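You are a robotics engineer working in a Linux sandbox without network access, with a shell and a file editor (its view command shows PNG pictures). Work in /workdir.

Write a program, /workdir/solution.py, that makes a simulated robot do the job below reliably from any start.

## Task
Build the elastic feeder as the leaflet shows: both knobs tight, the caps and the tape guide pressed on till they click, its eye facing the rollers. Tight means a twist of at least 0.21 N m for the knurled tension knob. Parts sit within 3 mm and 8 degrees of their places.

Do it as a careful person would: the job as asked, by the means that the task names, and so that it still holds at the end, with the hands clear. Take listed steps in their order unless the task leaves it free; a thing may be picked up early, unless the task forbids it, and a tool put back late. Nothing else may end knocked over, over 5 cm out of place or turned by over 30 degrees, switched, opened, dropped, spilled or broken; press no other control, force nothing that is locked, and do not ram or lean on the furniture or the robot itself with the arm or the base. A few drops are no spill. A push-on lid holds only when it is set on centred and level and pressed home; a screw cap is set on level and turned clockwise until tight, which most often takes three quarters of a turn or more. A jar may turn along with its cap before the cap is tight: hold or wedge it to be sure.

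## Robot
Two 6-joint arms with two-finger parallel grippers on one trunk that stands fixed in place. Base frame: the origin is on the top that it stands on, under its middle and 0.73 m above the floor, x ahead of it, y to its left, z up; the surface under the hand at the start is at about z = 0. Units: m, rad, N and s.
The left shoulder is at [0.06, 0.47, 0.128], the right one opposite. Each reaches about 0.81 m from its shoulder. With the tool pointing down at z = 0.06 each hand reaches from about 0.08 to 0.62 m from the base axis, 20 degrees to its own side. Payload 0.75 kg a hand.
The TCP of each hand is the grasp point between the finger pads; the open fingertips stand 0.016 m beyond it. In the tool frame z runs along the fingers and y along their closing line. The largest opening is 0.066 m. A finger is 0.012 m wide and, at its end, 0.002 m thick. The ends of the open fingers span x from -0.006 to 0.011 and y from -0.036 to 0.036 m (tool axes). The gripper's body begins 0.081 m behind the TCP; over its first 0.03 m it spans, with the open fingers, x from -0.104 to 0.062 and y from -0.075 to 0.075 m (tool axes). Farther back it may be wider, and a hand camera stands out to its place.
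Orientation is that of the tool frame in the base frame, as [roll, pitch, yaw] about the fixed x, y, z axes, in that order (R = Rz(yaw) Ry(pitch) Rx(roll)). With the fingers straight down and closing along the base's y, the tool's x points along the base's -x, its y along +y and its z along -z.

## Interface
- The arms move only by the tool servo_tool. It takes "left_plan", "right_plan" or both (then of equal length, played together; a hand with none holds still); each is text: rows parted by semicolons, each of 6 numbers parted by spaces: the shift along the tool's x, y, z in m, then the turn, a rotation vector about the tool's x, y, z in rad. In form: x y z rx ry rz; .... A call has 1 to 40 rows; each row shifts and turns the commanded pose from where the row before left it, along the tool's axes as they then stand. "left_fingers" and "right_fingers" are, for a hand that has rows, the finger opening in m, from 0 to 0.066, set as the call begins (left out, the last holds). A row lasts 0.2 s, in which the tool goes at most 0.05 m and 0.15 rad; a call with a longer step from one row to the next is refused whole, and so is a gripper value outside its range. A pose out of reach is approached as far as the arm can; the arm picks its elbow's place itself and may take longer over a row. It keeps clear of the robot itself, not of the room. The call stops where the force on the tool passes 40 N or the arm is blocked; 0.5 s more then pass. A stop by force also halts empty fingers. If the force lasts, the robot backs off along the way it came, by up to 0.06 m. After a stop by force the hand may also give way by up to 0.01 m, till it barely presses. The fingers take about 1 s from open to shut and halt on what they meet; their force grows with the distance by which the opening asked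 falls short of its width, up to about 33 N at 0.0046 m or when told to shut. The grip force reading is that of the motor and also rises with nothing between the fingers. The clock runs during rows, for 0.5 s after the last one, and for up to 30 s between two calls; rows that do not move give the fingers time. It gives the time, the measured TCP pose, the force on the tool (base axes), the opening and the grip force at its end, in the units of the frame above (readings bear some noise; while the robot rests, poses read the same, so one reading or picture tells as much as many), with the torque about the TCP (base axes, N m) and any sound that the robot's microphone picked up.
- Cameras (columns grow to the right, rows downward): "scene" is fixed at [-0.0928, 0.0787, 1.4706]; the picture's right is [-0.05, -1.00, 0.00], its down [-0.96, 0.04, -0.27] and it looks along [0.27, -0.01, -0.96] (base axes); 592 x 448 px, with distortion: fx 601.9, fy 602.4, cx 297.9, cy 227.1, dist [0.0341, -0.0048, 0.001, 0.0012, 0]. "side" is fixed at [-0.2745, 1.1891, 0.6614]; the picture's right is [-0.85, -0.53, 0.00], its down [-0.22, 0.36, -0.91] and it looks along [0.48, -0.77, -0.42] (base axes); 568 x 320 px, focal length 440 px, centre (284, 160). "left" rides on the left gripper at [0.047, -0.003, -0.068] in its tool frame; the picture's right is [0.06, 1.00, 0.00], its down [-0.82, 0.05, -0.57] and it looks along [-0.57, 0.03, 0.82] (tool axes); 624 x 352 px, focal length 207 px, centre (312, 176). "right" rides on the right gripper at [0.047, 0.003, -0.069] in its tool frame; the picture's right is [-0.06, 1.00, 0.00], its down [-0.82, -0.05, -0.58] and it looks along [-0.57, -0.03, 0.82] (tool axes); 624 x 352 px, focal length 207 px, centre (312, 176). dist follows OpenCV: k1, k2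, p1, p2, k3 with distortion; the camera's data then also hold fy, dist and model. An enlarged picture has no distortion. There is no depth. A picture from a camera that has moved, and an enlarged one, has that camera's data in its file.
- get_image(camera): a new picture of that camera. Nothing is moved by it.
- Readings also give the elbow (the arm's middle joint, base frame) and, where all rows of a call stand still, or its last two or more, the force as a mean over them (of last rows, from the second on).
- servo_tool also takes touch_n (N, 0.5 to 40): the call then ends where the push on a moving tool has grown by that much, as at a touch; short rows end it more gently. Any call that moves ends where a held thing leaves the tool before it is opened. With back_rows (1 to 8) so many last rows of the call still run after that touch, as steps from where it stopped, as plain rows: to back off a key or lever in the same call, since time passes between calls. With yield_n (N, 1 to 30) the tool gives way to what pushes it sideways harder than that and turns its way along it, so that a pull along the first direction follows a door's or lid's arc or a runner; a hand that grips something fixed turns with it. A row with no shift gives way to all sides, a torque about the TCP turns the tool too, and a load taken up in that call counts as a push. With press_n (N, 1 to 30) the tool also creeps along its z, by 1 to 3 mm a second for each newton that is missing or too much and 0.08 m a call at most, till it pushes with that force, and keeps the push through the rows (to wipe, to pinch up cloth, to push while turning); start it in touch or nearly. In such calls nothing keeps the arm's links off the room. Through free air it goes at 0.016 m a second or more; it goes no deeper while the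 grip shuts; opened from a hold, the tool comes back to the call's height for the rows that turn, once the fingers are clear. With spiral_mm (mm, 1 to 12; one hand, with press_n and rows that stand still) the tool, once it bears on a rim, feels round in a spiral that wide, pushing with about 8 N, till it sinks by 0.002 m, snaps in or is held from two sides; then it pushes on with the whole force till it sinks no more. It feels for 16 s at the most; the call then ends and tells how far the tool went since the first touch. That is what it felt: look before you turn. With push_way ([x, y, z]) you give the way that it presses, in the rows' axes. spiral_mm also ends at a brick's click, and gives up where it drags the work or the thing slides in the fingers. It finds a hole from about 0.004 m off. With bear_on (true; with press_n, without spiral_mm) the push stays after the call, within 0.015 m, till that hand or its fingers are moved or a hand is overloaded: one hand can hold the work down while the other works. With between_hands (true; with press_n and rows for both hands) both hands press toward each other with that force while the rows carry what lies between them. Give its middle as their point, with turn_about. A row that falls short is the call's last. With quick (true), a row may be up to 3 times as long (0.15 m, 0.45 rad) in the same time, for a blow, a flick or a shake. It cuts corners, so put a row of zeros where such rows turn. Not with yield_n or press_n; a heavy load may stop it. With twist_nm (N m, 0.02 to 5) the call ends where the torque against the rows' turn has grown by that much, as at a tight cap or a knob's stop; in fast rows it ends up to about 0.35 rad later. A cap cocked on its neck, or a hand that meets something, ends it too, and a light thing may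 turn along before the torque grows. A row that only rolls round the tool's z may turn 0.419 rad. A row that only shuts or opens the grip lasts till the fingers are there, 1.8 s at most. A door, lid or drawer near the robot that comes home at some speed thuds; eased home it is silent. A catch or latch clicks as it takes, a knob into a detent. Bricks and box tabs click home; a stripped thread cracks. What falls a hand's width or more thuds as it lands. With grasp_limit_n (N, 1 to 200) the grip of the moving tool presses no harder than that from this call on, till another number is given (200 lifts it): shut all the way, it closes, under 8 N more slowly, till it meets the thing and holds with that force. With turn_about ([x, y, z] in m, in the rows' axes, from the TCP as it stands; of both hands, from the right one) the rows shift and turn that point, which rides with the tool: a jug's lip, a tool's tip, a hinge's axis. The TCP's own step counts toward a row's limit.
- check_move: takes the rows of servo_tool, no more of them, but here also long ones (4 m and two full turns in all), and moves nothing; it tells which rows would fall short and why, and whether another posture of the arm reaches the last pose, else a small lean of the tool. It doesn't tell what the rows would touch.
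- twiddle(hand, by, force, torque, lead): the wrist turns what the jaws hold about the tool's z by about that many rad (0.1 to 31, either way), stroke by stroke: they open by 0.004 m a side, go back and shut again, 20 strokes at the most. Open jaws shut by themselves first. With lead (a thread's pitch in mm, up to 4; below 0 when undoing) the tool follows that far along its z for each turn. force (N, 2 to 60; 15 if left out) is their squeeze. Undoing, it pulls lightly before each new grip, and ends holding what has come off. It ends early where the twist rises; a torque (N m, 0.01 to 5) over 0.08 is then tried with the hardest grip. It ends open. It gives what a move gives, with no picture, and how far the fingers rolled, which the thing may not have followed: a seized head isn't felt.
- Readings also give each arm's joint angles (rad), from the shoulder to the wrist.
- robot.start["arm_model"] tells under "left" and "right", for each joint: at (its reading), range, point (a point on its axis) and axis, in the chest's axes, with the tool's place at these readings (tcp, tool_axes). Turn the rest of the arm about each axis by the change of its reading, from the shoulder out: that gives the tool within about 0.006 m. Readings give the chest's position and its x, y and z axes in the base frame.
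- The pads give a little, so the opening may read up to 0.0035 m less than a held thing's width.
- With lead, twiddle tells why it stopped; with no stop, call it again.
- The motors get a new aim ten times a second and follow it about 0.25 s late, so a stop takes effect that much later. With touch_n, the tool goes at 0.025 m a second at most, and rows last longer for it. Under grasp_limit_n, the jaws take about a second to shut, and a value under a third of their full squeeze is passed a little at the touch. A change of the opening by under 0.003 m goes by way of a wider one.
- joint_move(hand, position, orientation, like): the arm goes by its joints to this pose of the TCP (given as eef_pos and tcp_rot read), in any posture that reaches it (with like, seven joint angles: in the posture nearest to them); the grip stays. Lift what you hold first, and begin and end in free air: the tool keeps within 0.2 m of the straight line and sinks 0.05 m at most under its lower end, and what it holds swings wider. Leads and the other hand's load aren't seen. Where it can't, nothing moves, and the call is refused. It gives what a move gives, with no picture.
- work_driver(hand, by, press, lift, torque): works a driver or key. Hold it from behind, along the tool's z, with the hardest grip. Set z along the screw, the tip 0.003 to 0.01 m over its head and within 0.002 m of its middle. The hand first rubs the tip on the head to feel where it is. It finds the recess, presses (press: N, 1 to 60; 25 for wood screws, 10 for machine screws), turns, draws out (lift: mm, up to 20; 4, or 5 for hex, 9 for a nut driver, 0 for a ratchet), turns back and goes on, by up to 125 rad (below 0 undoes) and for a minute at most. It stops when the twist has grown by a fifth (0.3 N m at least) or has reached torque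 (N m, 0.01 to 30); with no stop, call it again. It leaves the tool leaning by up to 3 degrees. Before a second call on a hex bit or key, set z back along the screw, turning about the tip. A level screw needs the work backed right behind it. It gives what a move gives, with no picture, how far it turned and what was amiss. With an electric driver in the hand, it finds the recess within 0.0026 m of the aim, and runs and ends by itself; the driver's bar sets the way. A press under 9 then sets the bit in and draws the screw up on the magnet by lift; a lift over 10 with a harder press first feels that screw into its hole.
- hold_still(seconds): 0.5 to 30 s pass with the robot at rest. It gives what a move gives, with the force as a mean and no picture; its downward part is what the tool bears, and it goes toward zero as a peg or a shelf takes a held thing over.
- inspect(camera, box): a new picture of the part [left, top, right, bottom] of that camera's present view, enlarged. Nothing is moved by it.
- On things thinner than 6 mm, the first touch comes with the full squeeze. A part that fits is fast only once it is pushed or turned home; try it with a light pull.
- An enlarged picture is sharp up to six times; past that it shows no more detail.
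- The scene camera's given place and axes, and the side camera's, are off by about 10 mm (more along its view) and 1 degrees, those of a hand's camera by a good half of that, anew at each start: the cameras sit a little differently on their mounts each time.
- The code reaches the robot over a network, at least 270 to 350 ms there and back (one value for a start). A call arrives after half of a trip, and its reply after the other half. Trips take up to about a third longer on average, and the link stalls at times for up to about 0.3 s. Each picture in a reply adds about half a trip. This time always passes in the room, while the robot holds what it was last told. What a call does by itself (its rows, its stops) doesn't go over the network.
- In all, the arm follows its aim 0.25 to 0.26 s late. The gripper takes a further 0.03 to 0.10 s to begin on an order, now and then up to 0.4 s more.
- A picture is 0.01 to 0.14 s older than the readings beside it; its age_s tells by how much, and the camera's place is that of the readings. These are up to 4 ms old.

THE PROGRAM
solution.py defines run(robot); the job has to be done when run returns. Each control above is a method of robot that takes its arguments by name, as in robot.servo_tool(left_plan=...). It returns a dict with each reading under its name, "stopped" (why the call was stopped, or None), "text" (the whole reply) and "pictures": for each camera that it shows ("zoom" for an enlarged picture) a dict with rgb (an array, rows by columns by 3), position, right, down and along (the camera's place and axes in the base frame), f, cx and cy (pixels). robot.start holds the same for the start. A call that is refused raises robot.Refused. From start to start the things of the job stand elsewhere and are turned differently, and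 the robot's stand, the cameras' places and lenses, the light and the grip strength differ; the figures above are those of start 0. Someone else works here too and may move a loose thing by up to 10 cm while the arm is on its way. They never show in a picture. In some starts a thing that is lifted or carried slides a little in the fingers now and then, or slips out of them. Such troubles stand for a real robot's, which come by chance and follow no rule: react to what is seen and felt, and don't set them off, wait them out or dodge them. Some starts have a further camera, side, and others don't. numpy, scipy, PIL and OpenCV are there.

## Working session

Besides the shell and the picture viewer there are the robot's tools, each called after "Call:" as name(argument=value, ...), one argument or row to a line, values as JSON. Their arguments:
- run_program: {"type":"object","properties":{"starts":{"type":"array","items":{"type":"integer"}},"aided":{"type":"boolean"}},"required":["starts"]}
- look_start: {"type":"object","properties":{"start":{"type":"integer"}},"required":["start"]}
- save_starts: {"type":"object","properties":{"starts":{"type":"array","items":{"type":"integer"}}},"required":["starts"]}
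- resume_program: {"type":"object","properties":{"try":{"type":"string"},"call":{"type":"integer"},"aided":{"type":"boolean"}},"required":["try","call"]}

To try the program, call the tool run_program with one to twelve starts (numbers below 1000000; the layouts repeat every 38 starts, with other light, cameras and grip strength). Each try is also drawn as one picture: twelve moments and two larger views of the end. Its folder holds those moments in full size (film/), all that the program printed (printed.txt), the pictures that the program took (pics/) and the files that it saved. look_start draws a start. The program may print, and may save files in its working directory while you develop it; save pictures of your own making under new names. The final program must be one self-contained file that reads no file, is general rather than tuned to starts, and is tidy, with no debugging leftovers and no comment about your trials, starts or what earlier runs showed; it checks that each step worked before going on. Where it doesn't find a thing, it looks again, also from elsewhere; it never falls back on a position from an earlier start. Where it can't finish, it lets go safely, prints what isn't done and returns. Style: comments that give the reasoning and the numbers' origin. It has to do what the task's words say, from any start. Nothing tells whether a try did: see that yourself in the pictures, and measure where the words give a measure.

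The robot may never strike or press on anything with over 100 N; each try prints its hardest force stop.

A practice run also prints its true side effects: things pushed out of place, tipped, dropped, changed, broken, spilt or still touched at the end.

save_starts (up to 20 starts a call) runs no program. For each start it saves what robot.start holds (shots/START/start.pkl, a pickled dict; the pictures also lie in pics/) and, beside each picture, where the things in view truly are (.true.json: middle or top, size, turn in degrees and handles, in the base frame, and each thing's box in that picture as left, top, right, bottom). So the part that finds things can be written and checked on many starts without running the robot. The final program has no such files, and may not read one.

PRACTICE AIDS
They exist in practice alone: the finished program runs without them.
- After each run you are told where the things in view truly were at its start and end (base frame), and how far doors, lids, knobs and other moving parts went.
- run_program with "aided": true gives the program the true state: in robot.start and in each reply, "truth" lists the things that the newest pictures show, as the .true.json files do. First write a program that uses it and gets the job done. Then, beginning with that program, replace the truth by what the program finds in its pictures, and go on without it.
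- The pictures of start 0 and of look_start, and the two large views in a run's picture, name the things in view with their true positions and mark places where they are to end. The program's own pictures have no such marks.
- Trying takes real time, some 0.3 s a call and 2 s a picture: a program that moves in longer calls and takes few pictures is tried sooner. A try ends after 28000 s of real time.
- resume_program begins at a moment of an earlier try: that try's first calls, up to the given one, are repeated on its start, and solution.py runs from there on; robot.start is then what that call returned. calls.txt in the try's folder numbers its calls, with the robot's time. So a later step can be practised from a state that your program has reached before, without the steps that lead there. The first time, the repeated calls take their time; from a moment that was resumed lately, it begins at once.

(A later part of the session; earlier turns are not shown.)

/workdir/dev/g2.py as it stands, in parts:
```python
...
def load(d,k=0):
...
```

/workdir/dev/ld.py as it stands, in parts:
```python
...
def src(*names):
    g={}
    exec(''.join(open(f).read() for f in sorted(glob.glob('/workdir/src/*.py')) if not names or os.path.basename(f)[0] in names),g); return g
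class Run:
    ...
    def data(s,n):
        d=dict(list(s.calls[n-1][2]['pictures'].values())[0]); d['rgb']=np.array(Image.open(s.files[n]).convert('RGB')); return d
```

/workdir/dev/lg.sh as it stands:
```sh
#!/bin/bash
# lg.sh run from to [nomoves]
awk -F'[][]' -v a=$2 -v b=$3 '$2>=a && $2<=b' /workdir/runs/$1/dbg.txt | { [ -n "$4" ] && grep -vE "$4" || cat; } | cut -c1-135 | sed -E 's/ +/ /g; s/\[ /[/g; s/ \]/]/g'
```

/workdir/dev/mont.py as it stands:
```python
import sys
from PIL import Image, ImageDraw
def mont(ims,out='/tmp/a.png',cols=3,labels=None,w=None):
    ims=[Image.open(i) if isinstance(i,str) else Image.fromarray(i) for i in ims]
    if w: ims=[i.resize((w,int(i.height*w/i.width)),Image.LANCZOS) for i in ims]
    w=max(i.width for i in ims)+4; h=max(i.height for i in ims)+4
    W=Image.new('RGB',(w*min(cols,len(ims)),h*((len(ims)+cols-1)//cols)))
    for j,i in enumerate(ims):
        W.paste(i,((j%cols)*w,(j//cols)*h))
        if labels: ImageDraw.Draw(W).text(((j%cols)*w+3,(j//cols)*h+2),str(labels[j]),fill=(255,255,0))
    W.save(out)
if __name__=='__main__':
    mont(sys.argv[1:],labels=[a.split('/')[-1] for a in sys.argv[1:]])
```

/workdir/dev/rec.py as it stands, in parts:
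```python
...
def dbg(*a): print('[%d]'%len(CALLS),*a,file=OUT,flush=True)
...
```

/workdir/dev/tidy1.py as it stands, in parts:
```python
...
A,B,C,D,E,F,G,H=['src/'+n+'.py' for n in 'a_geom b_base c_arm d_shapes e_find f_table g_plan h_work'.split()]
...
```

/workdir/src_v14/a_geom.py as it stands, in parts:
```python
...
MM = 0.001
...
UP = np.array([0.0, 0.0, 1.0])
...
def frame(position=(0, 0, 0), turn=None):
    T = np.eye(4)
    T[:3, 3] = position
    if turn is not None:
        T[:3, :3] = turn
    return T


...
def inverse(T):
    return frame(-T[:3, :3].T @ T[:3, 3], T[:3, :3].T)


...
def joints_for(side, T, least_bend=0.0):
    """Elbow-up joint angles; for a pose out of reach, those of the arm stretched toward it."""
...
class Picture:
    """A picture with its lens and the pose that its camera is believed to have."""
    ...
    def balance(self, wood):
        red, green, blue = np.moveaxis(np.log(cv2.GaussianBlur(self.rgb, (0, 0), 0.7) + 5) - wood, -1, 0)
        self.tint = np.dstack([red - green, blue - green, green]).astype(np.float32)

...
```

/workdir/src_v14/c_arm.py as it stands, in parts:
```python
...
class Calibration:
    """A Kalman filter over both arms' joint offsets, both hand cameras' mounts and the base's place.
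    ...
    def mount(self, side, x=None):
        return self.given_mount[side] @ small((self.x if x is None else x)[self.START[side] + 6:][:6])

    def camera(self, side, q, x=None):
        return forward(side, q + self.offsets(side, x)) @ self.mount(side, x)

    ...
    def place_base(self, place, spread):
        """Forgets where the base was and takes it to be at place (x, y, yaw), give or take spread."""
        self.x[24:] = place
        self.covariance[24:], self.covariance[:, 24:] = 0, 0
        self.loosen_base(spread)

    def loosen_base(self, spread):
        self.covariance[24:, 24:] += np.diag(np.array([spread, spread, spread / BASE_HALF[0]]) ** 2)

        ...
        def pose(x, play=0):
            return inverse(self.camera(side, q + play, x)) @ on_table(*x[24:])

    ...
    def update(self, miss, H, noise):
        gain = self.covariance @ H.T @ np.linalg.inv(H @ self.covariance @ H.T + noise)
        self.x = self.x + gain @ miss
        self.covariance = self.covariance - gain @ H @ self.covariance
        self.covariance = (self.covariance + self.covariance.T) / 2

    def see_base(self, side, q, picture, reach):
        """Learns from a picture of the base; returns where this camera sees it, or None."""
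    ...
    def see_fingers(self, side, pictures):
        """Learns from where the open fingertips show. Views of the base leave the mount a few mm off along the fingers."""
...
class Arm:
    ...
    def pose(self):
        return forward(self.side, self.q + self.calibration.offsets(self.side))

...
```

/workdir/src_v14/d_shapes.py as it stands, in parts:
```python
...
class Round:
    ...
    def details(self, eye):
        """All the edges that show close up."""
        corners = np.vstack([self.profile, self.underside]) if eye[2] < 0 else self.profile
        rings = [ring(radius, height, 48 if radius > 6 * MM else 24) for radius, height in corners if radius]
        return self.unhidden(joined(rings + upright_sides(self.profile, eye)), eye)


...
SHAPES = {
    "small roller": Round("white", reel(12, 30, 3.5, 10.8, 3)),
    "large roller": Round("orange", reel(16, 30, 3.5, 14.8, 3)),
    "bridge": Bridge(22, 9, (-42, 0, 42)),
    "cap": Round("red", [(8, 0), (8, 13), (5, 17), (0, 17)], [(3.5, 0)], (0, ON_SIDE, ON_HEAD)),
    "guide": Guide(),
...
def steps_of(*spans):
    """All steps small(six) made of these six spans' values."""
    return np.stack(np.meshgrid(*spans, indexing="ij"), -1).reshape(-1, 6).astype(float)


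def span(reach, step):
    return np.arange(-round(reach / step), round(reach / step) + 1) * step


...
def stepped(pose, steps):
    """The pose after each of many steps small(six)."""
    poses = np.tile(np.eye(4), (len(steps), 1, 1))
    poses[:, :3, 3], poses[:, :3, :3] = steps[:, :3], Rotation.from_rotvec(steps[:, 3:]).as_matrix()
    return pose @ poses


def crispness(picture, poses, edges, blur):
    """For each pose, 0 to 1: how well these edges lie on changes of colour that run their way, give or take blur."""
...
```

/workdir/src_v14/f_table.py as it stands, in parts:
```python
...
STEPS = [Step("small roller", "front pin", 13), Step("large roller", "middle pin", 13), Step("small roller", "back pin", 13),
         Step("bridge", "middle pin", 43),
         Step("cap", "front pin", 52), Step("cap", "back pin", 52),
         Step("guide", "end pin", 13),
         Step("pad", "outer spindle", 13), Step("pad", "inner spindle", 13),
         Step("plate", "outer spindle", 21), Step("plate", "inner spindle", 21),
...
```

```bash
cd /workdir/dev && ./lg.sh 041_start328 325 356 'base ' ; ./lg.sh 041_start328 384 420 'base |\. [lr] '; ./lg.sh 041_start328 105 145 'base |\. [lr] '; cat x11.py
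```

```text
[325] measure pad [-0.6 -1.8] yaw 0 z 8.6 0.73
[326] . l 0 [617. 423. 51.] err [-0. 0.5 -0.5] F [2. -0. 0.] w 48.1 t [-0. -0. -1. -2.] 
[327] . l 0 [617. 428. 37.] err [-0.2 -0.2 -1.7] F [1. -0. 1.] w 48.1 t [-0. -0. -1. -2.] 
[328] measure pad [-0.2 0.1] yaw 0 z 8.7 0.69
[329] . l 0 [616. 428. 27.] err [-0.7 -0.1 0.1] F [1. 1. 1.] w 48.1 t [-0. -0. 0. -2.] 
[330] . l 5 [619. 427. 26.] err [1.9 -1. -0.9] F [4. -1. 5.] w 30.3 t [-0. -0. 0. -2.] 
[331] load pad [1.8 0.1 17.] moved [2.2 0.3 0.2] [0.3 -0. 0.] 0.72
[332] . l 31 [312. 109. 159.] err [-2.5 1.3 6.1] F [0. -0. -0.] w 30.2 t [-0. -0. 0. -2.] 
[333] . l 0 [318. 111. 142.] err [-0.8 -0.1 2.3] F [1. -0. 2.] w 30.2 t [-0. -0. 0. -2.] 
[334] load pad [1.7 0.1 17.] moved [-0. 0.1 -0.1] [0.1 0. 0.] 0.75
[335] offset [0.7 0.41] miss 0.81 over entry 19.1 [-0. -0.1 0.1]
[336] . l 0 [314. 109. 139.] err [1.4 0.1 -1.7] F [3. -4. 1.] w 30.2 t [1. 1. -1. 2.] 
[337] . l 0 [318. 112. 128.] err [1.2 -0.6 0.5] F [-1. -0. 1.] w 30.2 t [1. 1. -1. 2.] 
[338] load pad [1.6 0.1 17.] moved [-0. 0.1 0.] [0.1 0.1 0.] 0.75
[339] offset [-0.3 -0.07] miss 0.31 over entry 5.5 [0.2 0.1 -0.2]
[340] . l 0 [313. 108. 138.] err [0.4 -0.3 -2.5] F [1. -0. -1.] w 30.2 t [0. 0. -2. -2.] 
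[341] . l 0 [317. 111. 128.] err [-0.6 -1. 0.2] F [-1. -1. 1.] w 30.2 t [0. 0. -2. -2.] 
[342] load pad [1.6 0.1 17.1] moved [0. 0. -0.1] [0.1 0.1 0.] 0.75
[343] offset [1.5 -0.59] miss 1.62 over entry 5.3 [-0. -0.1 0.3]
[344] . l 0 [314. 109. 137.] err [1.3 -0.2 -2.9] F [-0. -0. -1.] w 30.2 t [1. 1. -2. 2.] 
[345] . l 0 [318. 112. 127.] err [0.6 -0.5 -0.4] F [-1. -0. 1.] w 30.2 t [1. 1. -2. 2.] 
[346] load pad [1.6 0.1 16.9] moved [-0. -0. 0.2] [0. 0. -0.] 0.76
[347] offset [-0.9 0.24] miss 0.93 over entry 4.2 [0. 0. -0.2]
[348] . l 0 [314. 109. 138.] err [1.3 -0.2 -2.4] F [1. 0. -2.] w 30.2 t [0. 0. -2. 0.] 
[349] . l 0 [317. 112. 127.] err [-0.3 -0.9 -0.1] F [0. -1. 1.] w 30.2 t [0. 0. -2. 0.] 
[350] load pad [1.6 0.1 16.9] moved [0. -0. -0.] [0. -0. 0.] 0.74
[351] offset [1.03 -0.53] miss 1.16 over entry 5.2 [0.1 -0.2 0.2]
[352] . l 0 [315. 109. 138.] err [2.1 0.5 -1.8] F [0. 1. -2.] w 30.2 t [0. 1. -2. 3.] 
[353] . l 0 [319. 113. 127.] err [1.5 0.4 -0.2] F [1. -0. 0.] w 30.2 t [0. 1. -2. 3.] 
[354] load pad [1.6 0.1 17.] moved [-0. 0. -0.] [0.1 0. 0.] 0.75
[355] offset [-1.36 -0.48] miss 1.44 over entry 4.8 [0.1 0. -0.2]
[356] . l 0 [314. 108. 138.] err [1.1 -0.7 -2.2] F [1. -0. -2.] w 30.2 t [0. -0. -2. 0.] 
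[384] entered pad 3.3 BLOCKED
[385] load pad [1.5 0.1 17.] moved [0. -0. 0.1] [-0.2 -0. -0.] 0.73
[386] offset [-0.44 0.64] miss 0.78 over entry 3.0 [0.8 0.2 -0.1]
[387] SETBACK the pad won't go onto the pin
[395] load pad [1.3 0.2 17.] moved [0.2 -0.1 0.] [0.1 0.1 -0.] 0.71
[402] == the pad on the outer spindle left cost 0.5 direct [0.182 0.208] tilt 0.00 lean 0.0
[407] leans pad [0.76, 0.28] [0.28 0.16 0.16 0.23 0.18 0.23 0.23 0.19 0.26 0.28 0.16 0.15 0.23 0.22 0.22 0.22 0.18 0.28]
[407] measure pad [0.1 -0.1] yaw 0 z 0.2 0.76
[410] measure pad [0.8 0.4] yaw 0 z 0.5 0.63
[413] measure pad [-0.2 0.1] yaw 0 z 1.3 0.67
[416] load pad [1.9 0.2 16.4] moved [-1.2 1.1 0.6] [-0.2 0.1 0.] 0.68
[419] load pad [1.9 -0.1 16.5] moved [0.2 -0. -0.1] [-0.1 0. 0.] 0.66
[420] offset [-0.23 1.14] miss 1.16 over entry 14.7 [-0.2 -0. -0.1]
[111] measure large roller [-0.6 0.9] yaw 0 z 3.2 0.58
[114] measure large roller [-0.6 1.1] yaw 0 z 4.6 0.65
[117] measure large roller [0.4 -0.9] yaw 0 z 3.6 0.57
[120] load large roller [5.9 0.1 18.3] moved [-1.5 0.2 1.2] [0.6 -0.2 0.] 0.7
[123] load large roller [5.8 0.1 18.1] moved [0. -0. 0.2] [0.2 -0.1 0.] 0.72
[124] offset [2.06 2.96] miss 3.60 over entry 19.5 [0.1 0.2 -0.1]
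[127] load large roller [5.8 0.1 18.2] moved [-0.1 0. -0.1] [-0.1 0.1 0.] 0.72
[128] offset [-0.07 -2.02] miss 2.02 over entry 5.0 [-0.2 0.3 0.1]
[131] load large roller [5.7 0.2 18.3] moved [-0. 0.1 -0.1] [0.1 0.1 0.] 0.72
[132] offset [-0.51 -0.45] miss 0.68 over entry 4.4 [0. 0.4 0.1]
[133] entered large roller 2.1 BLOCKED
[134] load large roller [5.8 0.2 18.2] moved [-0. -0. 0.1] [-0.7 0.3 0.] 0.72
[135] offset [0.43 2.75] miss 2.78 over entry 1.9 [0.2 0.1 -0.4]
[137] load large roller [5.7 0.2 18.2] moved [-0. 0. 0.] [-0.1 0. -0.] 0.72
[138] offset [-0.57 -1.82] miss 1.91 over entry 9.4 [-1. 0.4 -0.]
[141] load large roller [5.8 0.2 18.2] moved [-0. -0.1 -0.] [-0.1 0.1 0.] 0.73
[142] offset [-0.29 -1.38] miss 1.41 over entry 4.5 [-0.2 0.2 -0.3]
[143] entered large roller -6.0 
[144] load large roller [5.8 0.2 18.2] moved [0. -0. -0.] [-0.1 0.1 0.] 0.74
[145] offset [-1. -1.58] miss 1.87 over entry -6.8 [-0.1 0.1 0.1]
from ld import *
import re
from multiprocessing import Pool
from scipy.optimize import least_squares
LOG=[]
g={'dbg':lambda *a:LOG.append(a),'KEEP':{},'note_picture':lambda *a:0,'note_fit':lambda *a:0}
exec(''.join(open(f).read() for f in sorted(glob.glob('/workdir/src/[abc]*.py'))).replace('#D ',''),g); globals().update(g)
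def one(d):
    r=Run(d); txt=open(d+'/dbg.txt').read()
    looks=[(int(n),s) for n,s in re.findall(r'\[(\d+)\] base (left|right) surprise',txt)]
    st=r.keep['steps'][0]; pics={}
    for n,s in looks:
        p=Picture(r.data(n)); q=joints_for(s,p.pose@inverse(st[4][s])); p.balance(r.keep['pics'][n][4]); pics[n]=p,q
    out=[os.path.basename(d)]
    for use in (0,1):
        cal=Calibration(); cal.given_mount=st[4]; cal.place_base(st[2][24:],.02); got={'left':[],'right':[]}; LOG.clear()
        for n,s in looks:
            p,q=pics[n]; cal.loosen_base(.3*MM*(len(got['right'])>=5))
            cal.see_base(s,q,p,60 if len(got[s])<3 else 14); got[s].append(p)
            if use and len(got[s])==5: cal.see_fingers(s,got[s])
        sur=[float(re.search(r'surprise ([\d.]+)',' '.join(map(str,l))).group(1)) for l in LOG if l[0]=='base' and 'surprise' in ' '.join(map(str,l))]
        fs=[l[3][9:] for l in LOG if l[0]=='fingers']
        z=[]
        for s in got:
            c2=Calibration(); c2.given_mount=st[4]; c2.x=cal.x.copy(); c2.covariance=np.diag(np.r_[np.zeros(6),[1]*3,np.zeros(9),[1]*3,np.zeros(6)])*1e-2
            c2.see_fingers(s,got[s][:5]); z.append(((cal.mount(s)-c2.mount(s))[:3,3]/MM))
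        out.append((np.mean(np.minimum(sur[10:],30)),np.array(z),fs))
    return out
ds=[d for p in ('037','038') for d in sorted(glob.glob('/workdir/runs/%s_start*'%p))]
with Pool(4) as P: R=P.map(one,ds)
for n,a,b in R: print(n,'%.2f'%a[0],a[1][:,2].round(1),'| %.2f'%b[0],b[1][:,2].round(1),b[2])
for k in (1,2): Z=np.vstack([x[k][1] for x in R]); print(np.mean([x[k][0] for x in R]),Z.mean(0),Z.std(0))
```

```bash
cd /workdir && sed -n 100,300p src/d_shapes.py
```

```text
    @staticmethod
    def wire(eye):
        edges = []
        # The eye's four straight stretches in mm: its top, its bottom and its two sides.
        for ends in (((0, -7, 42.6), (0, 7, 42.6)), ((0, -7, 25.2), (0, 7, 25.2)),
                     ((0, 11, 29), (0, 11, 39)), ((0, -11, 29), (0, -11, 39))):
            points, along, _ = line(*np.array(ends) * MM, UP, 10)
            side = unit(np.cross(along, points - eye))
            edges += [(points + side * sign * 1.2 * MM, along, side * sign) for sign in (-1, 1)]
        return joined(edges)


class Bridge:
    """The bar over the rollers, 112 mm long; it lies along its y. Its sides mirror the table, so only its top is used.

    Its width and height, and the places of the holes in its top, are in mm.
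    """
    colour, yaws, leans = "metal", np.arange(0, 180, 6) * DEG, (0,)

    def __init__(self, width, height, holes=()):
        self.half, self.radius, self.height, self.top = np.array([width / 2, 56]) * MM, width / 2 * MM, height * MM, height * MM
        self.hole, self.bores = 3.5 * MM * bool(holes), np.array([(0, y, height) for y in holes]) * MM
        self.face = np.array([(x * width, y, height) for x in (-0.32, 0.32) for y in np.linspace(-52, 52, 12)]) * MM
        self.foot = np.array([(x * width, y, 0) for x in (-0.5, 0, 0.5) for y in np.linspace(-56, 56, 15)]) * MM

    def covers(self, x, y, margin):
        return (abs(x) < self.half[0] + margin) & (abs(y) < self.half[1] + margin)

    def silhouette(self, eye):
        x, y, z = *(self.half - 0.4 * MM), self.height - 0.2 * MM
        return joined([line((sign * x, 0.003 - y, z), (sign * x, y - 0.003, z), (sign, 0, 0), 28) for sign in (-1, 1)]
                      + [line((0.003 - x, sign * y, z), (x - 0.003, sign * y, z), (0, sign, 0), 10) for sign in (-1, 1)])

    def outline(self, eye):
        return joined([self.silhouette(eye)] + [ring(self.hole, self.height - 0.6 * MM, 20, bore[:2]) for bore in self.bores])

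    details = outline


def washer(radius, height, hole, bevel=0.6):
    return [(radius - bevel, 0), (radius, bevel), (radius, height - bevel), (radius - bevel, height),
            (hole + bevel, height), (hole, height - bevel)]


def reel(radius, height, hole, waist, flange, bevel=0.6):
    """A washer with a narrower waist between two flanges."""
    corners = washer(radius, height, hole, bevel)
    groove = [(radius, flange), (waist, flange + 0.8), (waist, height - flange - 0.8), (radius, height - flange)]
    return corners[:2] + groove + corners[2:]


# Sizes as measured in enlarged pictures from the hands.
SHAPES = {
    "small roller": Round("white", reel(12, 30, 3.5, 10.8, 3)),
    "large roller": Round("orange", reel(16, 30, 3.5, 14.8, 3)),
    "bridge": Bridge(22, 9, (-42, 0, 42)),
    "cap": Round("red", [(8, 0), (8, 13), (5, 17), (0, 17)], [(3.5, 0)], (0, ON_SIDE, ON_HEAD)),
    "guide": Guide(),
    "pad": Round("red", washer(16, 8, 4.5)),
    "plate": Round("metal", washer(29, 9, 4.5)),
    "spool": Round("card", reel(28, 51.2, 4.5, 26.5, 1.5, 0.2)),
    "collar": Round("blue", washer(13, 12, 4.5)),
    "knob": Round("black", [(14.9, 3.7), (14.55, 15), (4.4, 15)], [(9, 3.7), (9, 0), (4.4, 0)], (0, ON_SIDE, ON_HEAD)),
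}
BRIDGE_ON_EDGE = Bridge(9, 22)  # as it may land when it is dropped
# Whichever way a spool lies on its side, from afar it is much like a ball in the colour of its winding.
FALLEN_SPOOLS = [Round(colour, [(20, 0), (29, 14), (29, 42), (20, 56), (0, 56)]) for colour in ("black", "white")]
ORIENTED = ("bridge", "guide")  # all other parts are the same however they are turned


# ---------------------------------------------------------------- a shape in a picture

def seen_at(picture, poses, points):
    """Pixels of the same points for many poses of their thing in the camera."""
    return picture.pixels(points @ poses[:, :3, :3].transpose(0, 2, 1) + poses[:, None, :3, 3])


def edge_match(picture, poses, edges, coarse):
    """For each pose, 0 to 1: how well these edges lie on changes of colour, give or take coarse."""
    points, _, outward = edges
    pixel = poses[0, 2, 3] / picture.focal[0]
    gap = max(0.6 * coarse, 1.1 * pixel)
    image = picture.smoothed(gap / pixel / 2)
    inner, outer = (seen_at(picture, poses, points + outward * sign * gap) for sign in (-1, 1))
    change = np.linalg.norm(picture.sample(outer, image) - picture.sample(inner, image), axis=-1)
    return (change / (change + 1.5) * picture.shows(inner, 1) * picture.shows(outer, 1)).mean(1)


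def best_pose(picture, shape, guess, shifts, coarse):
    """Of the guess (thing in camera) with these shifts, the pose where outline and colours fit best, and its score."""
    poses = np.tile(guess, (len(shifts), 1, 1))
    poses[:, :3, 3] += shifts @ guess[:3, :3].T
    eye, colour = inverse(guess)[:3, 3], picture.likeness(shape.colour)
    points, _, outward = shape.silhouette(eye)
    score = edge_match(picture, poses, shape.outline(eye), coarse)
    face = seen_at(picture, poses, shape.face)
    score += picture.sample(face, colour).mean(1)
    # The colour should end at the silhouette. Card is so like the wood that for it the bore counts more.
    beside = picture.sample(seen_at(picture, poses, points + outward * 3.5 * MM), colour).mean(1)
    score -= beside * (0.3 if shape.colour == "card" else 1)
    if shape.hole and shape.colour != "black":
        # A bore looks unlike the top round it.
        top, bore = (picture.sample(at, picture.tint).mean(1) for at in (face, seen_at(picture, poses, shape.bores)))
        score -= (0.8 if shape.colour == "card" else 0.4) * np.clip(1 - np.linalg.norm(top - bore, axis=1) / 0.35, 0, 1)
    return poses[np.argmax(score)], score.max() / 2


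def steps_of(*spans):
    """All steps small(six) made of these six spans' values."""
    return np.stack(np.meshgrid(*spans, indexing="ij"), -1).reshape(-1, 6).astype(float)


def span(reach, step):
    return np.arange(-round(reach / step), round(reach / step) + 1) * step


def grid(reach, step, heights=(0,)):
    return steps_of(span(reach, step), span(reach, step), heights, 0, 0, 0)[:, :3]


def stepped(pose, steps):
    """The pose after each of many steps small(six)."""
    poses = np.tile(np.eye(4), (len(steps), 1, 1))
    poses[:, :3, 3], poses[:, :3, :3] = steps[:, :3], Rotation.from_rotvec(steps[:, 3:]).as_matrix()
    return pose @ poses


def crispness(picture, poses, edges, blur):
    """For each pose, 0 to 1: how well these edges lie on changes of colour that run their way, give or take blur."""
    middle = poses[len(poses) // 2]
    changes = picture.changes(max(1.0, blur * picture.focal[0] / middle[2, 3]))
    x, y = edge_normals(picture, middle, *edges)[1].T
    at = seen_at(picture, poses, edges[0])
    xx, xy, yy = np.moveaxis(picture.sample(at, changes), -1, 0)
    across = np.maximum(xx * x * x + 2 * xy * x * y + yy * y * y, 0)
    change = np.maximum(np.sqrt(across) - 1.5 * np.sqrt(np.maximum(xx + yy - across, 0)), 0)
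    return (change / (change + 0.4)).sum(1) / np.maximum(picture.shows(at).sum(1), 0.7 * len(x))


def fit_shape(picture, shape, expected, steps, spread, pivot=np.eye(4)):
    """The pose (thing in camera) near the expected one whose edges fit best, and its crispness.

    Poses are steps small(six) about pivot, a frame on the thing. The best few of the given steps are each refined
    by drawing others round them, again and again like the best of the last draw. A step beyond its likely spread
    costs a little score: one picture tells depth and lean poorly, so these stay unless the edges insist.
    """
    def poses(six):
        return stepped(expected @ pivot, six) @ inverse(pivot)

    def merit(six, edges, blur):
        return crispness(picture, poses(six), edges, blur) - 0.015 * np.log1p((six / spread) ** 2).sum(1)

    random, fits, spread = np.random.default_rng(0), [], np.maximum(spread, 1e-6)
    scores = merit(steps, shape.details(inverse(expected)[:3, 3]), 0.6 * MM)
    while len(fits) < 3 and scores.max() > 0:
        first = steps[np.argmax(scores)]
        scores[np.linalg.norm((poses(steps) - poses(first[None]))[:, :2, 3], axis=1) < 1.6 * MM] = 0
        edges = shape.details(inverse(poses(first[None])[0])[:3, 3])
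        best = first + random.normal(size=(25, 6)) * np.minimum(spread, [0.7 * MM] * 3 + [0.02] * 3)
        for blur in np.array([0.5, 0.5, 0.3, 0.3, 0.3, 0.15, 0.15, 0.15, 0.15]) * MM:
            draws = best.mean(0) + random.normal(size=(150, 25)) @ (best - best.mean(0)) / 4.5
            best = draws[np.argsort(-merit(draws, edges, blur))[:25]]
        step = best.mean(0)[None]
        fits.append((merit(step, edges, blur)[0], poses(step)[0], crispness(picture, poses(step), edges, blur)[0]))
    _, pose, score = max(fits, key=lambda fit: fit[0], default=(0, expected, 0.0))
    # One hole further on, the bridge's sides and two of its holes still fit; that mustn't be the better fit.
    for bore in shape.bores[::2] if isinstance(shape, Bridge) else []:
        other = pose @ frame(bore * [1, 1, 0])
        if crispness(picture, other[None], shape.details(inverse(other)[:3, 3]), 0.15 * MM)[0] > score + 0.03:
            return pose, 0.0
    return pose, score


def fit_resting(picture, shape, place, lean, slack):
    """The crispness and the frame on the table (in the camera) of a part that rests with this lean near place."""
    turns = lean == ON_SIDE or isinstance(shape, Bridge)
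    steps = steps_of(span(slack, MM), span(slack, MM), 0, 0, 0, span(6 * DEG * turns, 6 * DEG if lean else 1 * DEG))
    pivot = inverse(attitude(shape, lean))
    pose, score = fit_shape(picture, shape, inverse(picture.pose) @ place @ inverse(pivot), steps,
                            [0.02, 0.02, 0.8 * MM, 0.002, 0.002, 0.2 * turns], pivot)
    return score, pose @ pivot


def turn_to_eye(picture, pose, span):
    """The guide's pose (in the camera), turned about its axis by at most span so that its y lies along the eye."""
    poses = np.array([pose @ frame(turn=about_z(yaw)) for yaw in np.arange(-span, span, 1.5 * DEG)])
    return poses[np.argmax([edge_match(picture, T[None], Guide.wire(inverse(T)[:3, 3]), 0.8 * MM)[0] for T in poses])]


# The usual brightness of the two windings.
SHADES = {"black": -1.55, "white": -0.35}


def winding_shade(picture, pose):
    """How bright a spool's winding is, or None where its flange hides it."""
    eye, shape = inverse(pose)[:3, 3], SHAPES["spool"]
    if np.hypot(*eye[:2]) < shape.radius + 0.1 * eye[2]:
        return None
    points = np.array([about_z(heading(eye) + a)[:, 0] * 26 * MM + UP * z for a in (-0.2, 0, 0.2) for z in (0.014, 0.02, 0.026)])
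    at = seen_at(picture, pose[None], points)
    return float(np.median(picture.sample(at, picture.tint)[..., 2])) if picture.shows(at).all() else None
```

```bash
cd /workdir/dev && cat rec.py ld.py; nproc; cat ../src/b_base.py | head -70
```

```text
# ---- DEV recorder
import pickle, sys, time, traceback, ctypes
cv2.setNumThreads(1)
try: _l=ctypes.CDLL("libc.so.6"); _l.mallopt(-3,1<<25); _l.mallopt(-1,1<<28)
except Exception: pass
np.set_printoptions(precision=4,suppress=True,linewidth=200,legacy='1.25')
CALLS=[]; OUT=open('dbg.txt','w'); KEEP={'pics':{},'fits':[],'steps':[],'moves':[]}
def dbg(*a): print('[%d]'%len(CALLS),*a,file=OUT,flush=True)
def note_picture(p,arm):
    p.n=len(CALLS); KEEP['pics'][p.n]=(p.pose,arm and arm.side,arm and arm.q,arm and arm.pose,np.median(arm.woods,0) if arm and arm.woods else None)
def note_fit(tag,part,p,pose,score,share,ref=None): KEEP['fits'].append((tag,part.kind,p.n,pose,score,share,ref))
def note_move(arm,r,rows,o):
    s=arm.side; KEEP['moves'].append((len(CALLS),s,arm.aim.copy(),arm.q.copy(),arm.trim.copy(),arm.direction.copy()))
    dbg('  .',s[0],len(rows),(arm.pose[:3,3]*1e3).round(),'err',((arm.pose-arm.aimed_pose)[:3,3]*1e3).round(1),'F',np.round(r.get(s+'_mean force',r[s+'_force'])),'w %.1f'%(arm.width*1e3),'t',(arm.trim*1e3).round(),arm.hitch or '',r.get('heard') or '')
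def note_step(job,step):
    c=job.calibration; KEEP['steps'].append((len(CALLS),str(step),c.x.copy(),c.covariance.copy(),dict(c.given_mount),[(p.kind,p.pose,p.score,list(p.shades)) for p in job.table.loose],job.table.leaflet,job.overview.correction,[(a.command,a.aim,a.direction,a.trim,np.median(a.woods,0)) for a in job.arms]))
    dbg('DONE',step)
def strip(r): return {a:(b if a!='pictures' else {c:{x:y for x,y in p.items() if x!='rgb'} for c,p in b.items()}) for a,b in r.items()}
class Rec:
    def __init__(s,robot): 
        s._r=robot; s.start=robot.start; s.Refused=robot.Refused
        if 'arm_model' not in s.start or s.start.get('time',1)>0:
            s.start=dict(robot.hold_still(seconds=0.5)); s.start['arm_model']={k:{'at':s.start[k+'_joint angles']} for k in ('left','right')}
    def __getattr__(s,n):
        f=getattr(s._r,n)
        def g(**k):
            try: r=f(**k)
            except s._r.Refused as e:
                CALLS.append((n,k,str(e))); dbg('REFUSED',n,e); raise
            CALLS.append((n,k,strip(r))); return r
        return g
_run=run
def run(robot):
    t0=time.time()
    try: _run(Rec(robot))
    except Exception: dbg(traceback.format_exc()); print(traceback.format_exc()[-400:])
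    finally:
        job=KEEP.pop('job',None)
        if job: c=job.calibration; KEEP['cal']=(c.x,c.covariance,c.given_mount)
        pickle.dump(dict(start=strip(robot.start),calls=CALLS,keep=KEEP),open('log.pkl','wb')); dbg('real',round(time.time()-t0),'cpu',round(time.process_time()))
import sys,pickle,glob,os; sys.path.insert(0,'/workdir/dev'); sys.path.insert(0,'/workdir')
os.environ.setdefault("OPENBLAS_NUM_THREADS","1")
import numpy as np, cv2
cv2.setNumThreads(1)
import ctypes; _l=ctypes.CDLL("libc.so.6"); _l.mallopt(-3,1<<25); _l.mallopt(-1,1<<30)
from PIL import Image
from mont import mont
np.set_printoptions(precision=4,suppress=True,linewidth=200)
def src(*names):
    g={}
    exec(''.join(open(f).read() for f in sorted(glob.glob('/workdir/src/*.py')) if not names or os.path.basename(f)[0] in names),g); return g
class Run:
    def __init__(s,d):
        s.d=d if os.path.isdir(d) else glob.glob('/workdir/runs/'+d)[0]; L=pickle.load(open(s.d+'/log.pkl','rb')); s.start,s.calls,s.keep=L['start'],L['calls'],L['keep']
        s.files={}
        fs=[f for f in sorted(glob.glob(s.d+'/pics/*.png'),key=lambda f:int(os.path.basename(f).split('_')[0])) if int(os.path.basename(f).split('_')[0])>0]
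        idx=[i+1 for i,c in enumerate(s.calls) if isinstance(c[2],dict) and c[2].get('pictures')]
        fs=fs[len(fs)-len(idx):]
        s.files=dict(zip(idx,fs))
    def data(s,n):
        d=dict(list(s.calls[n-1][2]['pictures'].values())[0]); d['rgb']=np.array(Image.open(s.files[n]).convert('RGB')); return d
2


# ---------------------------------------------------------------- the feeder base in a hand's picture

BASE_HALF = np.array([0.14, 0.065])
BASE_FOOT, BASE_TOP, BASE_BEVEL = 5 * MM, 13 * MM, 1.5 * MM  # the plate stands on feet


def limb(profile, eye_out, eye_up):
    """Which corner (out, up) of a cross-section is outermost for an eye above it: that one is its outline."""
    out, up = np.array(profile).T
    widest = np.argmax((out - np.atleast_1d(eye_out)[:, None]) / np.maximum(eye_up - up, 1e-3), 1)
    return out[widest], up[widest]


def box_outline(half, foot, top, bevel, eye):
    """Points round a bevelled box's silhouette, with the edges' directions and their outward sides."""
    parts = []
    for axis in (0, 1):
        run = np.arange(2 * MM - half[1 - axis], half[1 - axis] - 1.5 * MM, 2 * MM)
        wide = half[axis]
        section = [(wide - bevel, foot), (wide, foot + bevel), (wide, top - bevel), (wide - bevel, top)]
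        for sign in (-1, 1):
            out, up = limb(section, sign * eye[axis], eye[2])
            points, along, outward = np.zeros((3, len(run), 3))
            points[:, axis], points[:, 1 - axis], points[:, 2] = sign * out, run, up
            along[:, 1 - axis], outward[:, axis] = 1, sign
            parts.append((points, along, outward))
    return [np.vstack(column) for column in zip(*parts)]


def greenness(rgb):
    return (rgb[..., 1] - rgb[..., 0]) / (rgb.sum(-1) + 30)


def fit_base(picture, guess, covariance, reach):
    """The base's pose in the camera from the edges where green meets wood, sought within reach pixels.

    Returns the pose, the edges' information matrix and that of the guess, or None.
    """
    tint, light = greenness(picture.rgb), picture.rgb.sum(-1)
    layers = np.dstack([(tint > 0.02) & (light > 70), (tint < -0.03) & (light > 130),
                        picture.rgb[..., 1] - picture.rgb[..., 0]]).astype(np.float32)
    pose, prior = guess, np.linalg.inv(covariance)
    # Over the end pin as little as 3 cm of edge shows. That will do where the guess is close already.
    fewest = 10 if reach <= 14 else 30
    for width in [w for w in (60, 30, 14) if w <= reach] + [6, 3, 3]:
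        points, along, outward = box_outline(BASE_HALF, BASE_FOOT, BASE_TOP, BASE_BEVEL, inverse(pose)[:3, 3])
        at, normal = edge_normals(picture, pose, points, along, outward)
        steps = np.arange(-width - 4, width + 4.1, 0.5)
        green, wood, level = np.moveaxis(picture.sample(at[:, None] + normal[:, None] * steps[:, None], layers), -1, 0)
        k = np.arange(8, len(steps) - 8)
        clean = np.minimum.reduce([green[:, k - 4], green[:, k - 7], wood[:, k + 4], wood[:, k + 7]]) > 0.9
        best = k[np.argmax(np.where(clean, level[:, k - 1] - level[:, k + 1] - 0.05 * abs(steps[k]), -1e9), 1)]
        seen = clean.any(1) & (apply(pose, points)[:, 2] > 0.02)
        if seen.sum() < fewest:
            return None
        # The share of green in the pixels across the edge places it to a fraction of a pixel.
        across = np.take_along_axis(level, best[:, None] + np.arange(-5, 6), 1)[seen]
        share = (across - across[:, -1:]) / (across[:, :1] - across[:, -1:])
        offset = steps[best[seen] - 5] + (share.sum(1) - 0.5) * 0.5
        pose, information, miss = fit_outline(picture, pose, points[seen], at[seen] + normal[seen] * offset[:, None],
                                              normal[seen], max(0.25, width / 10), guess, prior)
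    if (abs(miss) < 0.5).sum() < max(fewest, 0.6 * len(miss)):
        return None
    return pose, information, prior
```

```bash
cd /workdir/dev && cat > y2.py <<'E'
from ld import *
import re
from multiprocessing import Pool
g=src('a','b','c','d'); globals().update(g)
def one(d):
    r=Run(d); txt=open(d+'/dbg.txt').read()
    looks=[(int(n),s) for n,s in re.findall(r'\[(\d+)\] base (left|right) surprise',txt)]
    st=r.keep['steps'][0]; pics={}
    def pic(n):
        s=r.keep['pics'][n][1]; p=Picture(r.data(n)); q=joints_for(s,p.pose@inverse(st[4][s])); p.balance(r.keep['pics'][n][4]); return p,q,s
    for n,s in looks: pics[n]=pic(n)
    fits={}; F=r.keep['fits']
    for f,f2 in zip(F,F[1:]):
        if f[0]=='table' and f2[0]=='hand' and f[4]>.4:
            p,q,s=pic(f[2])
            # free depth along the ray
            eye=inverse(f[3])[:3,3]; sh=SHAPES[f[1]]; ray=eye-UP*sh.height; ray/=ray[2]
            prof=[]
            for dz in np.arange(-7,7.1,1)*MM:
                ps=stepped(f[3]@frame(ray*dz),steps_of(span(.6*MM,.15*MM),span(.6*MM,.15*MM),0,0,0,0))
                prof.append(crispness(p,ps,sh.details(eye),.15*MM).max())
            fits[f[2]]=(f[1],q,s,f[3],np.array(prof),(r.keep['pics'][f[2]][0]@f[3])[:3,3])
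    res={n:[] for n in fits}
    for use in (0,1):
        cal=Calibration(); cal.given_mount=st[4]; cal.place_base(st[2][24:],.02); got={'left':[],'right':[]}
        for n in sorted([*pics,*fits]):
            if n in fits: k,q,s,pose=fits[n][:4]; res[n].append((cal.camera(s,q)@pose)[2,3]); continue
            p,q,s=pics[n]; cal.loosen_base(.3*MM*(len(got['right'])>=5))
            cal.see_base(s,q,p,60 if len(got[s])<3 else 14); got[s].append(p)
            if use and len(got[s])==5: cal.see_fingers(s,got[s])
    return [(os.path.basename(d),n,fits[n][0],fits[n][2],fits[n][4],fits[n][5],res[n]) for n in fits]
ds=[d for p in ('041','038') for d in sorted(glob.glob('/workdir/runs/%s_start*'%p))]
with Pool(2) as P: R=sum(P.map(one,ds),[])
pickle.dump(R,open('/tmp/y2.pkl','wb'))
E
time python y2.py; cat > y3.py <<'E'
import pickle,numpy as np
np.set_printoptions(precision=2,suppress=True,linewidth=200)
R=pickle.load(open('/tmp/y2.pkl','rb'))
for k in sorted({r[2] for r in R}):
    S=[r for r in R if r[2]==k]
    dz=np.array([np.argmax(r[4])-7 for r in S]); z=np.array([r[6] for r in S])*1e3+dz[:,None]
    print(k,len(S),'dz',dz.mean().round(1),dz.std().round(1),'z',z.mean(0),z.std(0),np.percentile(abs(z),90,axis=0))
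    print('    ',np.mean([r[4] for r in S],0))
for r in R:
    if r[0]=='041_start328': print(r[1],r[2],r[3],r[5]*1e3,np.array(r[6])*1e3,(r[4]*100).astype(int))
E
python y3.py
```

```text
bridge 27 dz 0.3 0.4 z [0.99 1.15] [1.24 1.44] [2.69 3.42]
     [0.38 0.44 0.51 0.6  0.7  0.77 0.85 0.89 0.88 0.83 0.76 0.68 0.62 0.56 0.52]
cap 47 dz -0.0 0.5 z [0.01 0.02] [1.08 0.98] [1.85 1.88]
     [0.52 0.55 0.58 0.61 0.65 0.69 0.74 0.76 0.73 0.69 0.63 0.58 0.55 0.53 0.51]
collar 43 dz 0.4 0.7 z [0.99 0.93] [1.25 1.27] [2.33 2.48]
     [0.31 0.35 0.4  0.45 0.51 0.59 0.68 0.74 0.73 0.68 0.61 0.57 0.51 0.45 0.4 ]
guide 23 dz -0.3 1.2 z [-0.32 -0.32] [1.25 1.26] [2.28 2.35]
     [0.49 0.51 0.52 0.54 0.54 0.56 0.57 0.57 0.56 0.54 0.51 0.48 0.45 0.43 0.41]
knob 58 dz -0.1 1.2 z [0.1  0.24] [1.59 1.59] [1.98 1.95]
     [0.25 0.28 0.31 0.35 0.41 0.47 0.51 0.53 0.5  0.47 0.44 0.41 0.37 0.34 0.32]
large roller 23 dz 0.0 0.6 z [0.26 0.41] [1.73 1.61] [2.51 2.24]
     [0.3  0.33 0.36 0.41 0.47 0.53 0.63 0.67 0.63 0.54 0.49 0.44 0.39 0.35 0.33]
pad 46 dz 0.1 0.6 z [0.83 0.79] [1.74 1.91] [2.41 2.54]
     [0.28 0.31 0.36 0.41 0.46 0.52 0.63 0.69 0.65 0.59 0.56 0.5  0.46 0.43 0.41]
plate 46 dz 0.2 0.6 z [0.55 0.62] [1.38 1.43] [2.4  3.08]
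     [0.29 0.3  0.34 0.39 0.47 0.6  0.73 0.8  0.77 0.67 0.55 0.46 0.41 0.38 0.36]
small roller 48 dz 0.1 0.2 z [1.11 1.27] [3.61 3.73] [2.15 2.51]
     [0.3  0.33 0.38 0.42 0.46 0.52 0.6  0.65 0.62 0.53 0.47 0.45 0.42 0.37 0.34]
spool 47 dz 0.0 0.3 z [0.57 0.48] [1.13 1.22] [2.17 2.14]
     [0.29 0.31 0.33 0.38 0.44 0.52 0.61 0.66 0.62 0.5  0.42 0.35 0.32 0.3  0.29]
65 small roller right [ 341.88 -290.31    1.44] [0.55 1.39] [30 33 38 42 46 51 58 63 64 58 49 48 46 42 37]
117 large roller left [440.71  -8.83   3.6 ] [3.56 3.33] [26 28 28 30 35 43 48 58 64 61 52 47 41 35 31]
163 small roller right [ 227.85 -169.88    0.56] [-0.22  0.51] [26 28 34 37 40 43 50 56 54 50 42 40 39 36 31]
193 bridge right [ 413.66 -128.87    1.57] [1.46 1.55] [37 44 51 57 68 75 84 89 90 88 85 78 71 64 56]
229 cap right [ 171.6  -107.82   -0.02] [-0.66 -0.07] [53 54 56 62 66 69 74 75 73 67 60 58 56 52 52]
267 cap right [ 533.83 -169.87    1.99] [2.4  2.01] [51 53 57 59 62 68 72 76 75 71 65 56 48 47 52]
296 guide right [ 409.78 -208.54    0.17] [-0.29  0.14] [46 48 51 53 53 53 54 55 55 55 53 50 45 43 40]
328 pad left [616.47 426.52   8.71] [7.43 8.08] [27 28 34 40 45 48 57 68 69 64 63 57 48 45 41]
413 pad left [181.18 208.12   1.27] [0.07 1.31] [27 30 37 41 45 50 60 66 65 57 56 49 43 45 43]
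461 pad left [458.37 279.73   5.29] [3.13 4.91] [27 28 34 40 43 46 55 65 66 57 58 58 53 49 47]
498 plate left [440.03 200.73   2.2 ] [0.97 2.16] [28 28 30 32 33 41 48 64 76 81 77 65 51 41 38]
515 plate left [326.5  259.66   1.92] [0.87 2.03] [29 30 31 35 41 50 66 78 79 70 56 44 38 31 31]
557 plate left [421.96 184.38   2.55] [1.38 2.52] [31 33 33 37 41 48 63 74 80 75 64 52 43 39 37]
590 spool left [427.26 357.57   3.17] [2.48 3.24] [28 30 31 30 36 47 54 62 61 51 42 33 31 27 26]
622 spool left [353.99 473.57   2.31] [1.78 2.54] [23 24 25 28 32 39 45 56 57 48 39 34 30 27 27]
657 collar left [535.31 473.02   2.23] [1.64 2.14] [24 27 30 33 37 42 50 56 65 71 73 70 63 61 56]
694 collar left [424.64  43.98   1.85] [1.35 1.63] [26 30 34 38 43 50 58 68 71 70 63 60 57 49 42]
737 knob right [ 580.99 -288.28    1.86] [2.05 1.85] [24 26 28 33 36 41 51 58 53 51 52 50 47 41 37]
764 knob left [350.48   2.96   0.62] [0.28 0.41] [16 19 23 26 30 38 49 56 51 48 48 45 39 36 33]
895 knob right [ 146.46 -225.04   -0.25] [-1.55 -0.28] [26 29 32 38 43 54 59 61 55 52 48 43 37 33 30]
real	1m18.327s
user	2m21.478s
sys	0m2.210s
```

```bash
cd /workdir && for d in runs/038_start315 runs/038_start319 runs/041_start*; do echo "$(basename $d) $(grep -oE '== .* (left|right) cost|pressed .* height -?[0-9.]+' $d/dbg.txt | sed -E 's/== .* (l|r)(eft|ight) cost/\1/; s/pressed .* height //' | tr '\n' ' ' | sed -E 's/([lr] )*([lr]) /\2/g')"; done; cd dev; ./lg.sh 041_start328 0 45 '\. [lr] ' | grep -E 'base|fingers'; ./lg.sh 041_start328 335 460 '\. [lr] ' | grep -E 'base l|entered|pressed|on pin' | tail -22
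```

```text
038_start315 r-0.5 r-0.6 r-0.0 r1.2 r-0.1 r-1.2 r-0.2 l0.6 l-0.3 l0.3 l-0.5 l1.0 l0.6 r0.4 l-0.2 r-0.9 r-0.8 
038_start319 r0.4 l-0.8 l-0.7 l0.1 l-0.2 l-0.6 l-0.9 l-0.6 l-0.4 l-1.8 l-0.9 l0.1 l0.1 l-0.6 l-0.8 l-0.8 l-0.3 
041_start315 r-0.3 r0.0 r-0.4 r0.8 r-0.6 r-0.3 r0.1 l0.6 l-0.2 l0.4 l-0.0 l1.0 l0.7 r0.1 l0.3 r-1.1 r-1.7 
041_start317 r-0.9 r-1.0 r0.0 r-0.7 r0.3 r0.0 r-0.2 l1.1 l4.5 l0.9 l0.3 l1.3 l0.8 l0.4 l0.3 r-1.0 r-1.6 
041_start318 r-1.6 r-1.5 l-0.4 r-0.9 r-1.0 r-0.9 r-1.2 l-0.4 l-0.6 l-0.7 l-1.0 l0.2 l-0.3 l-1.2 l-0.6 l-0.7 l-0.9 
041_start319 r0.3 l0.1 l-0.6 l-0.0 l-0.2 l-0.5 l-0.8 l-0.7 l-0.5 l0.1 l-0.9 l0.3 l-0.0 l-0.7 l-1.2 l-0.7 l-0.3 
041_start320 r-1.2 l0.5 l0.4 r-0.5 r-1.4 l0.0 l-0.0 l-0.2 l0.3 l-0.3 l-0.7 l-0.1 l0.3 l-0.6 l-0.8 r-3.8 l-0.4 
041_start322 r0.1 r-0.2 r-0.0 r0.5 r-0.0 r-0.2 r-0.9 l-0.5 l0.0 l-0.6 l-0.2 l0.7 l0.4 l-0.3 l0.4 l-0.7 r-0.8 
041_start328 r-1.0 l1.6 r-1.1 r0.5 r-0.6 r-1.0 r-1.9 l3.9 l0.4 l2.2 l-0.3 l2.0 l0.6 l1.1 l0.5 l0.7 r-1.9 
041_start329 r-0.1 r-0.2 r-0.4 r0.2 r0.1 r0.4 r-0.3 l1.2 l4.1 l0.0 l-0.3 l0.8 l1.1 l-0.3 l-0.0 r0.7 r0.2 
041_start332 l-0.0 l-0.7 r0.8 r0.4 r0.1 r-0.2 l0.4 r0.5 l0.6 r0.2 l-0.9 l-0.4 l0.4 l-0.6 l-0.8 r-0.5 r-1.1 
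041_start333 r-0.6 r-0.1 r-0.4 r-0.1 r0.1 r0.4 r0.4 l0.3 l-0.7 l-0.5 l-1.2 l0.3 l-0.2 l-0.2 l-0.4 r0.1 r-0.5 
[9] base_in [0.2025 0.0725 0.576] -0.20470895
[12] base left surprise 2.1 [211. 56.9 -151.1] [-22.9 8. 2.7 0.8 3.2 -0.5]
[15] base left surprise 3.2 [212.9 55.1 -151.2] [3.6 0.5 -1. -0.1 0.2 0.]
[18] base left surprise 9.9 [208.4 57.9 -151.7] [-8.7 3.3 -1.6 -0.2 0.3 0.6]
[21] base left surprise 6.6 [214.3 60.7 -147.] [-8.2 3. 0.3 0.6 2.1 -4.2]
[24] base left surprise 4.9 [214.4 57.6 -147.5] [-3.2 -2.6 -2.5 -0.2 -0.1 0.3]
[24] fingers left [4. -6. -1.8 -5.2] surprise 13.4
[30] base right surprise 2.9 [223.7 61.7 -146.1] [-10.4 -9.2 -4.5 -0.2 0.5 1.6]
[33] base right surprise 3.8 [228.7 64. -145.4] [-0.6 5.9 0.9 0.2 0. -0.8]
[36] base right surprise 3.6 [230.5 64.7 -145.1] [2.1 0.2 -0.8 0.2 -0.6 -0.3]
[39] base right surprise 2.4 [228.8 64.2 -145.4] [-4. 1.9 0.5 0. 0.2 -0.]
[42] base right surprise 33.4 [229.4 69.1 -145.5] [2.6 3.2 -3.5 0.3 -0. -0.]
[42] fingers right [2.8 -2. -2.2 -2.] surprise 7.2
[359] base left surprise 3.1 [229.1 67.8 -145.4] [-0.3 0.3 -0. 0.1 0.1 0.]
[360] entered pad 3.2 BLOCKED
[362] base left surprise 2.3 [229. 67.8 -145.4] [-0.2 0.1 -0. 0. 0.1 -0.]
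[365] base left surprise 1.7 [229. 67.9 -145.4] [-0.1 0.1 -0. 0. 0.1 -0.]
[369] base left surprise 1.1 [229.1 67.9 -145.4] [-0.4 0.3 -0. 0. 0.1 0.]
[373] base left surprise 1.4 [229.1 67.8 -145.3] [-0.3 0.2 -0.2 0. 0.1 0.]
[374] entered pad 3.0 BLOCKED
[376] base left surprise 2.1 [229.2 67.8 -145.3] [-0.2 0.3 -0. 0.1 0.1 0.]
[379] base left surprise 2.3 [229.1 67.8 -145.4] [0. -0. -0. 0. 0.1 -0.1]
[383] base left surprise 1.8 [229.1 67.8 -145.4] [-0.2 0.2 -0.2 0. 0.1 -0.]
[384] entered pad 3.3 BLOCKED
[386] base left surprise 1.5 [229.2 67.8 -145.4] [-0.4 0.2 -0. 0. 0.1 0.]
[420] base left surprise 7.5 [228.8 68.6 -145.3] [-0.1 -1.7 0. -0. -0. -0.]
[424] base left surprise 3.7 [228.7 69.1 -145.3] [-0.3 -1. -0.1 -0. -0. -0.]
[428] base left surprise 2.4 [228.6 69.4 -145.3] [-0.1 -0.6 0.1 0. -0. -0.]
[432] base left surprise 1.1 [228.5 69.6 -145.3] [-0.1 -0.4 -0. -0. -0. -0.]
[436] base left surprise 0.5 [228.4 69.8 -145.3] [-0. -0.1 0. 0. -0. -0.]
[437] entered pad -6.5 
[439] base left surprise 0.5 [228.4 69.9 -145.3] [0. -0.1 0.1 0. -0. 0.]
[446] pressed pad height 3.9 []
[449] base left surprise 13.6 [229.6 69.4 -145.4] [-1.1 2.9 0.5 0.2 0.1 0.1]
[450] on pin pad [0.2 -2.6 1.7] yaw -0.0 0.4
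```

```bash
cd /workdir/dev && cat > y4.py <<'E'
from ld import *
import re
from multiprocessing import Pool
g=src('a','b','c','d','e','f','g'); globals().update(g)
def one(d):
    r=Run(d); txt=open(d+'/dbg.txt').read()
    looks=[(int(n),s) for n,s in re.findall(r'\[(\d+)\] base (left|right) surprise',txt)]
    st=r.keep['steps'][0]; pics={}
    def pic(n):
        s=r.keep['pics'][n][1]; p=Picture(r.data(n)); q=joints_for(s,p.pose@inverse(st[4][s])); p.balance(r.keep['pics'][n][4]); return p,q,s
    for n,s in looks: pics[n]=pic(n)
    ends=[s[0] for s in r.keep['steps']]; fits={}
    for f in r.keep['fits']:
        if f[0]=='pin' and f[4]>.45 and f[1]!='knob':
            step=STEPS[np.searchsorted(ends,f[2])]
            fits[f[2]]=(step,r.keep['pics'][f[2]][2],r.keep['pics'][f[2]][1],f[3])
    res={n:[] for n in fits}
    for use in (0,1):
        cal=Calibration(); cal.given_mount=st[4]; cal.place_base(st[2][24:],.02); got={'left':[],'right':[]}
        for n in sorted([*pics,*fits]):
            if n in fits:
                step,q,s,pose=fits[n]; res[n].append((inverse(cal.camera(s,q))@last@step.seat-pose)[:3]@[0,0,SHAPES[step.kind].height,1]@cal.mount(s)[:3,:3].T); continue
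            p,q,s=pics[n]; cal.loosen_base(.3*MM*(len(got['right'])>=5))
            b=cal.see_base(s,q,p,60 if len(got[s])<3 else 14); got[s].append(p)
            if b is not None: last=cal.camera(s,q)@b
            if use and len(got[s])==5: cal.see_fingers(s,got[s])
    return [(os.path.basename(d),n,str(fits[n][0]),fits[n][2],res[n]) for n in fits]
ds=[d for p in ('041','038','037') for d in sorted(glob.glob('/workdir/runs/%s_start*'%p))]
with Pool(2) as P: R=sum(P.map(one,ds),[])
pickle.dump(R,open('/tmp/y4.pkl','wb'))
np.set_printoptions(precision=2)
for p in ('037','038','041','041_start328','041_start320','041_start319'):
    E=np.array([r[4] for r in R if r[0].startswith(p)])*1e3
    print(p,len(E),'mean',E.mean(0).round(2).tolist(),'rms',np.sqrt((np.clip(E,-3,3)**2).mean(0)).round(2).tolist())
E
time python y4.py
```

```text
037 180 mean [[-0.08, -0.11, -0.01], [-0.08, -0.11, -0.02]] rms [[0.34, 0.39, 0.39], [0.34, 0.38, 0.4]]
038 179 mean [[-0.05, -0.26, 0.05], [-0.07, -0.25, 0.07]] rms [[0.39, 0.47, 0.45], [0.43, 0.5, 0.5]]
041 148 mean [[-0.13, -0.14, 0.06], [-0.17, -0.11, 0.11]] rms [[0.44, 0.45, 0.44], [0.5, 0.5, 0.5]]
041_start328 13 mean [[-0.17, 0.21, 0.19], [-0.58, 0.23, 0.5]] rms [[0.39, 0.42, 0.61], [0.9, 0.7, 0.95]]
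041_start320 15 mean [[-0.32, -0.06, -0.03], [-0.34, 0.03, 0.09]] rms [[0.63, 0.4, 0.5], [0.66, 0.43, 0.58]]
041_start319 15 mean [[-0.06, -0.36, 0.07], [-0.12, -0.36, 0.15]] rms [[0.35, 0.54, 0.34], [0.43, 0.65, 0.41]]
real	1m45.331s
user	3m8.182s
sys	0m1.483s
```

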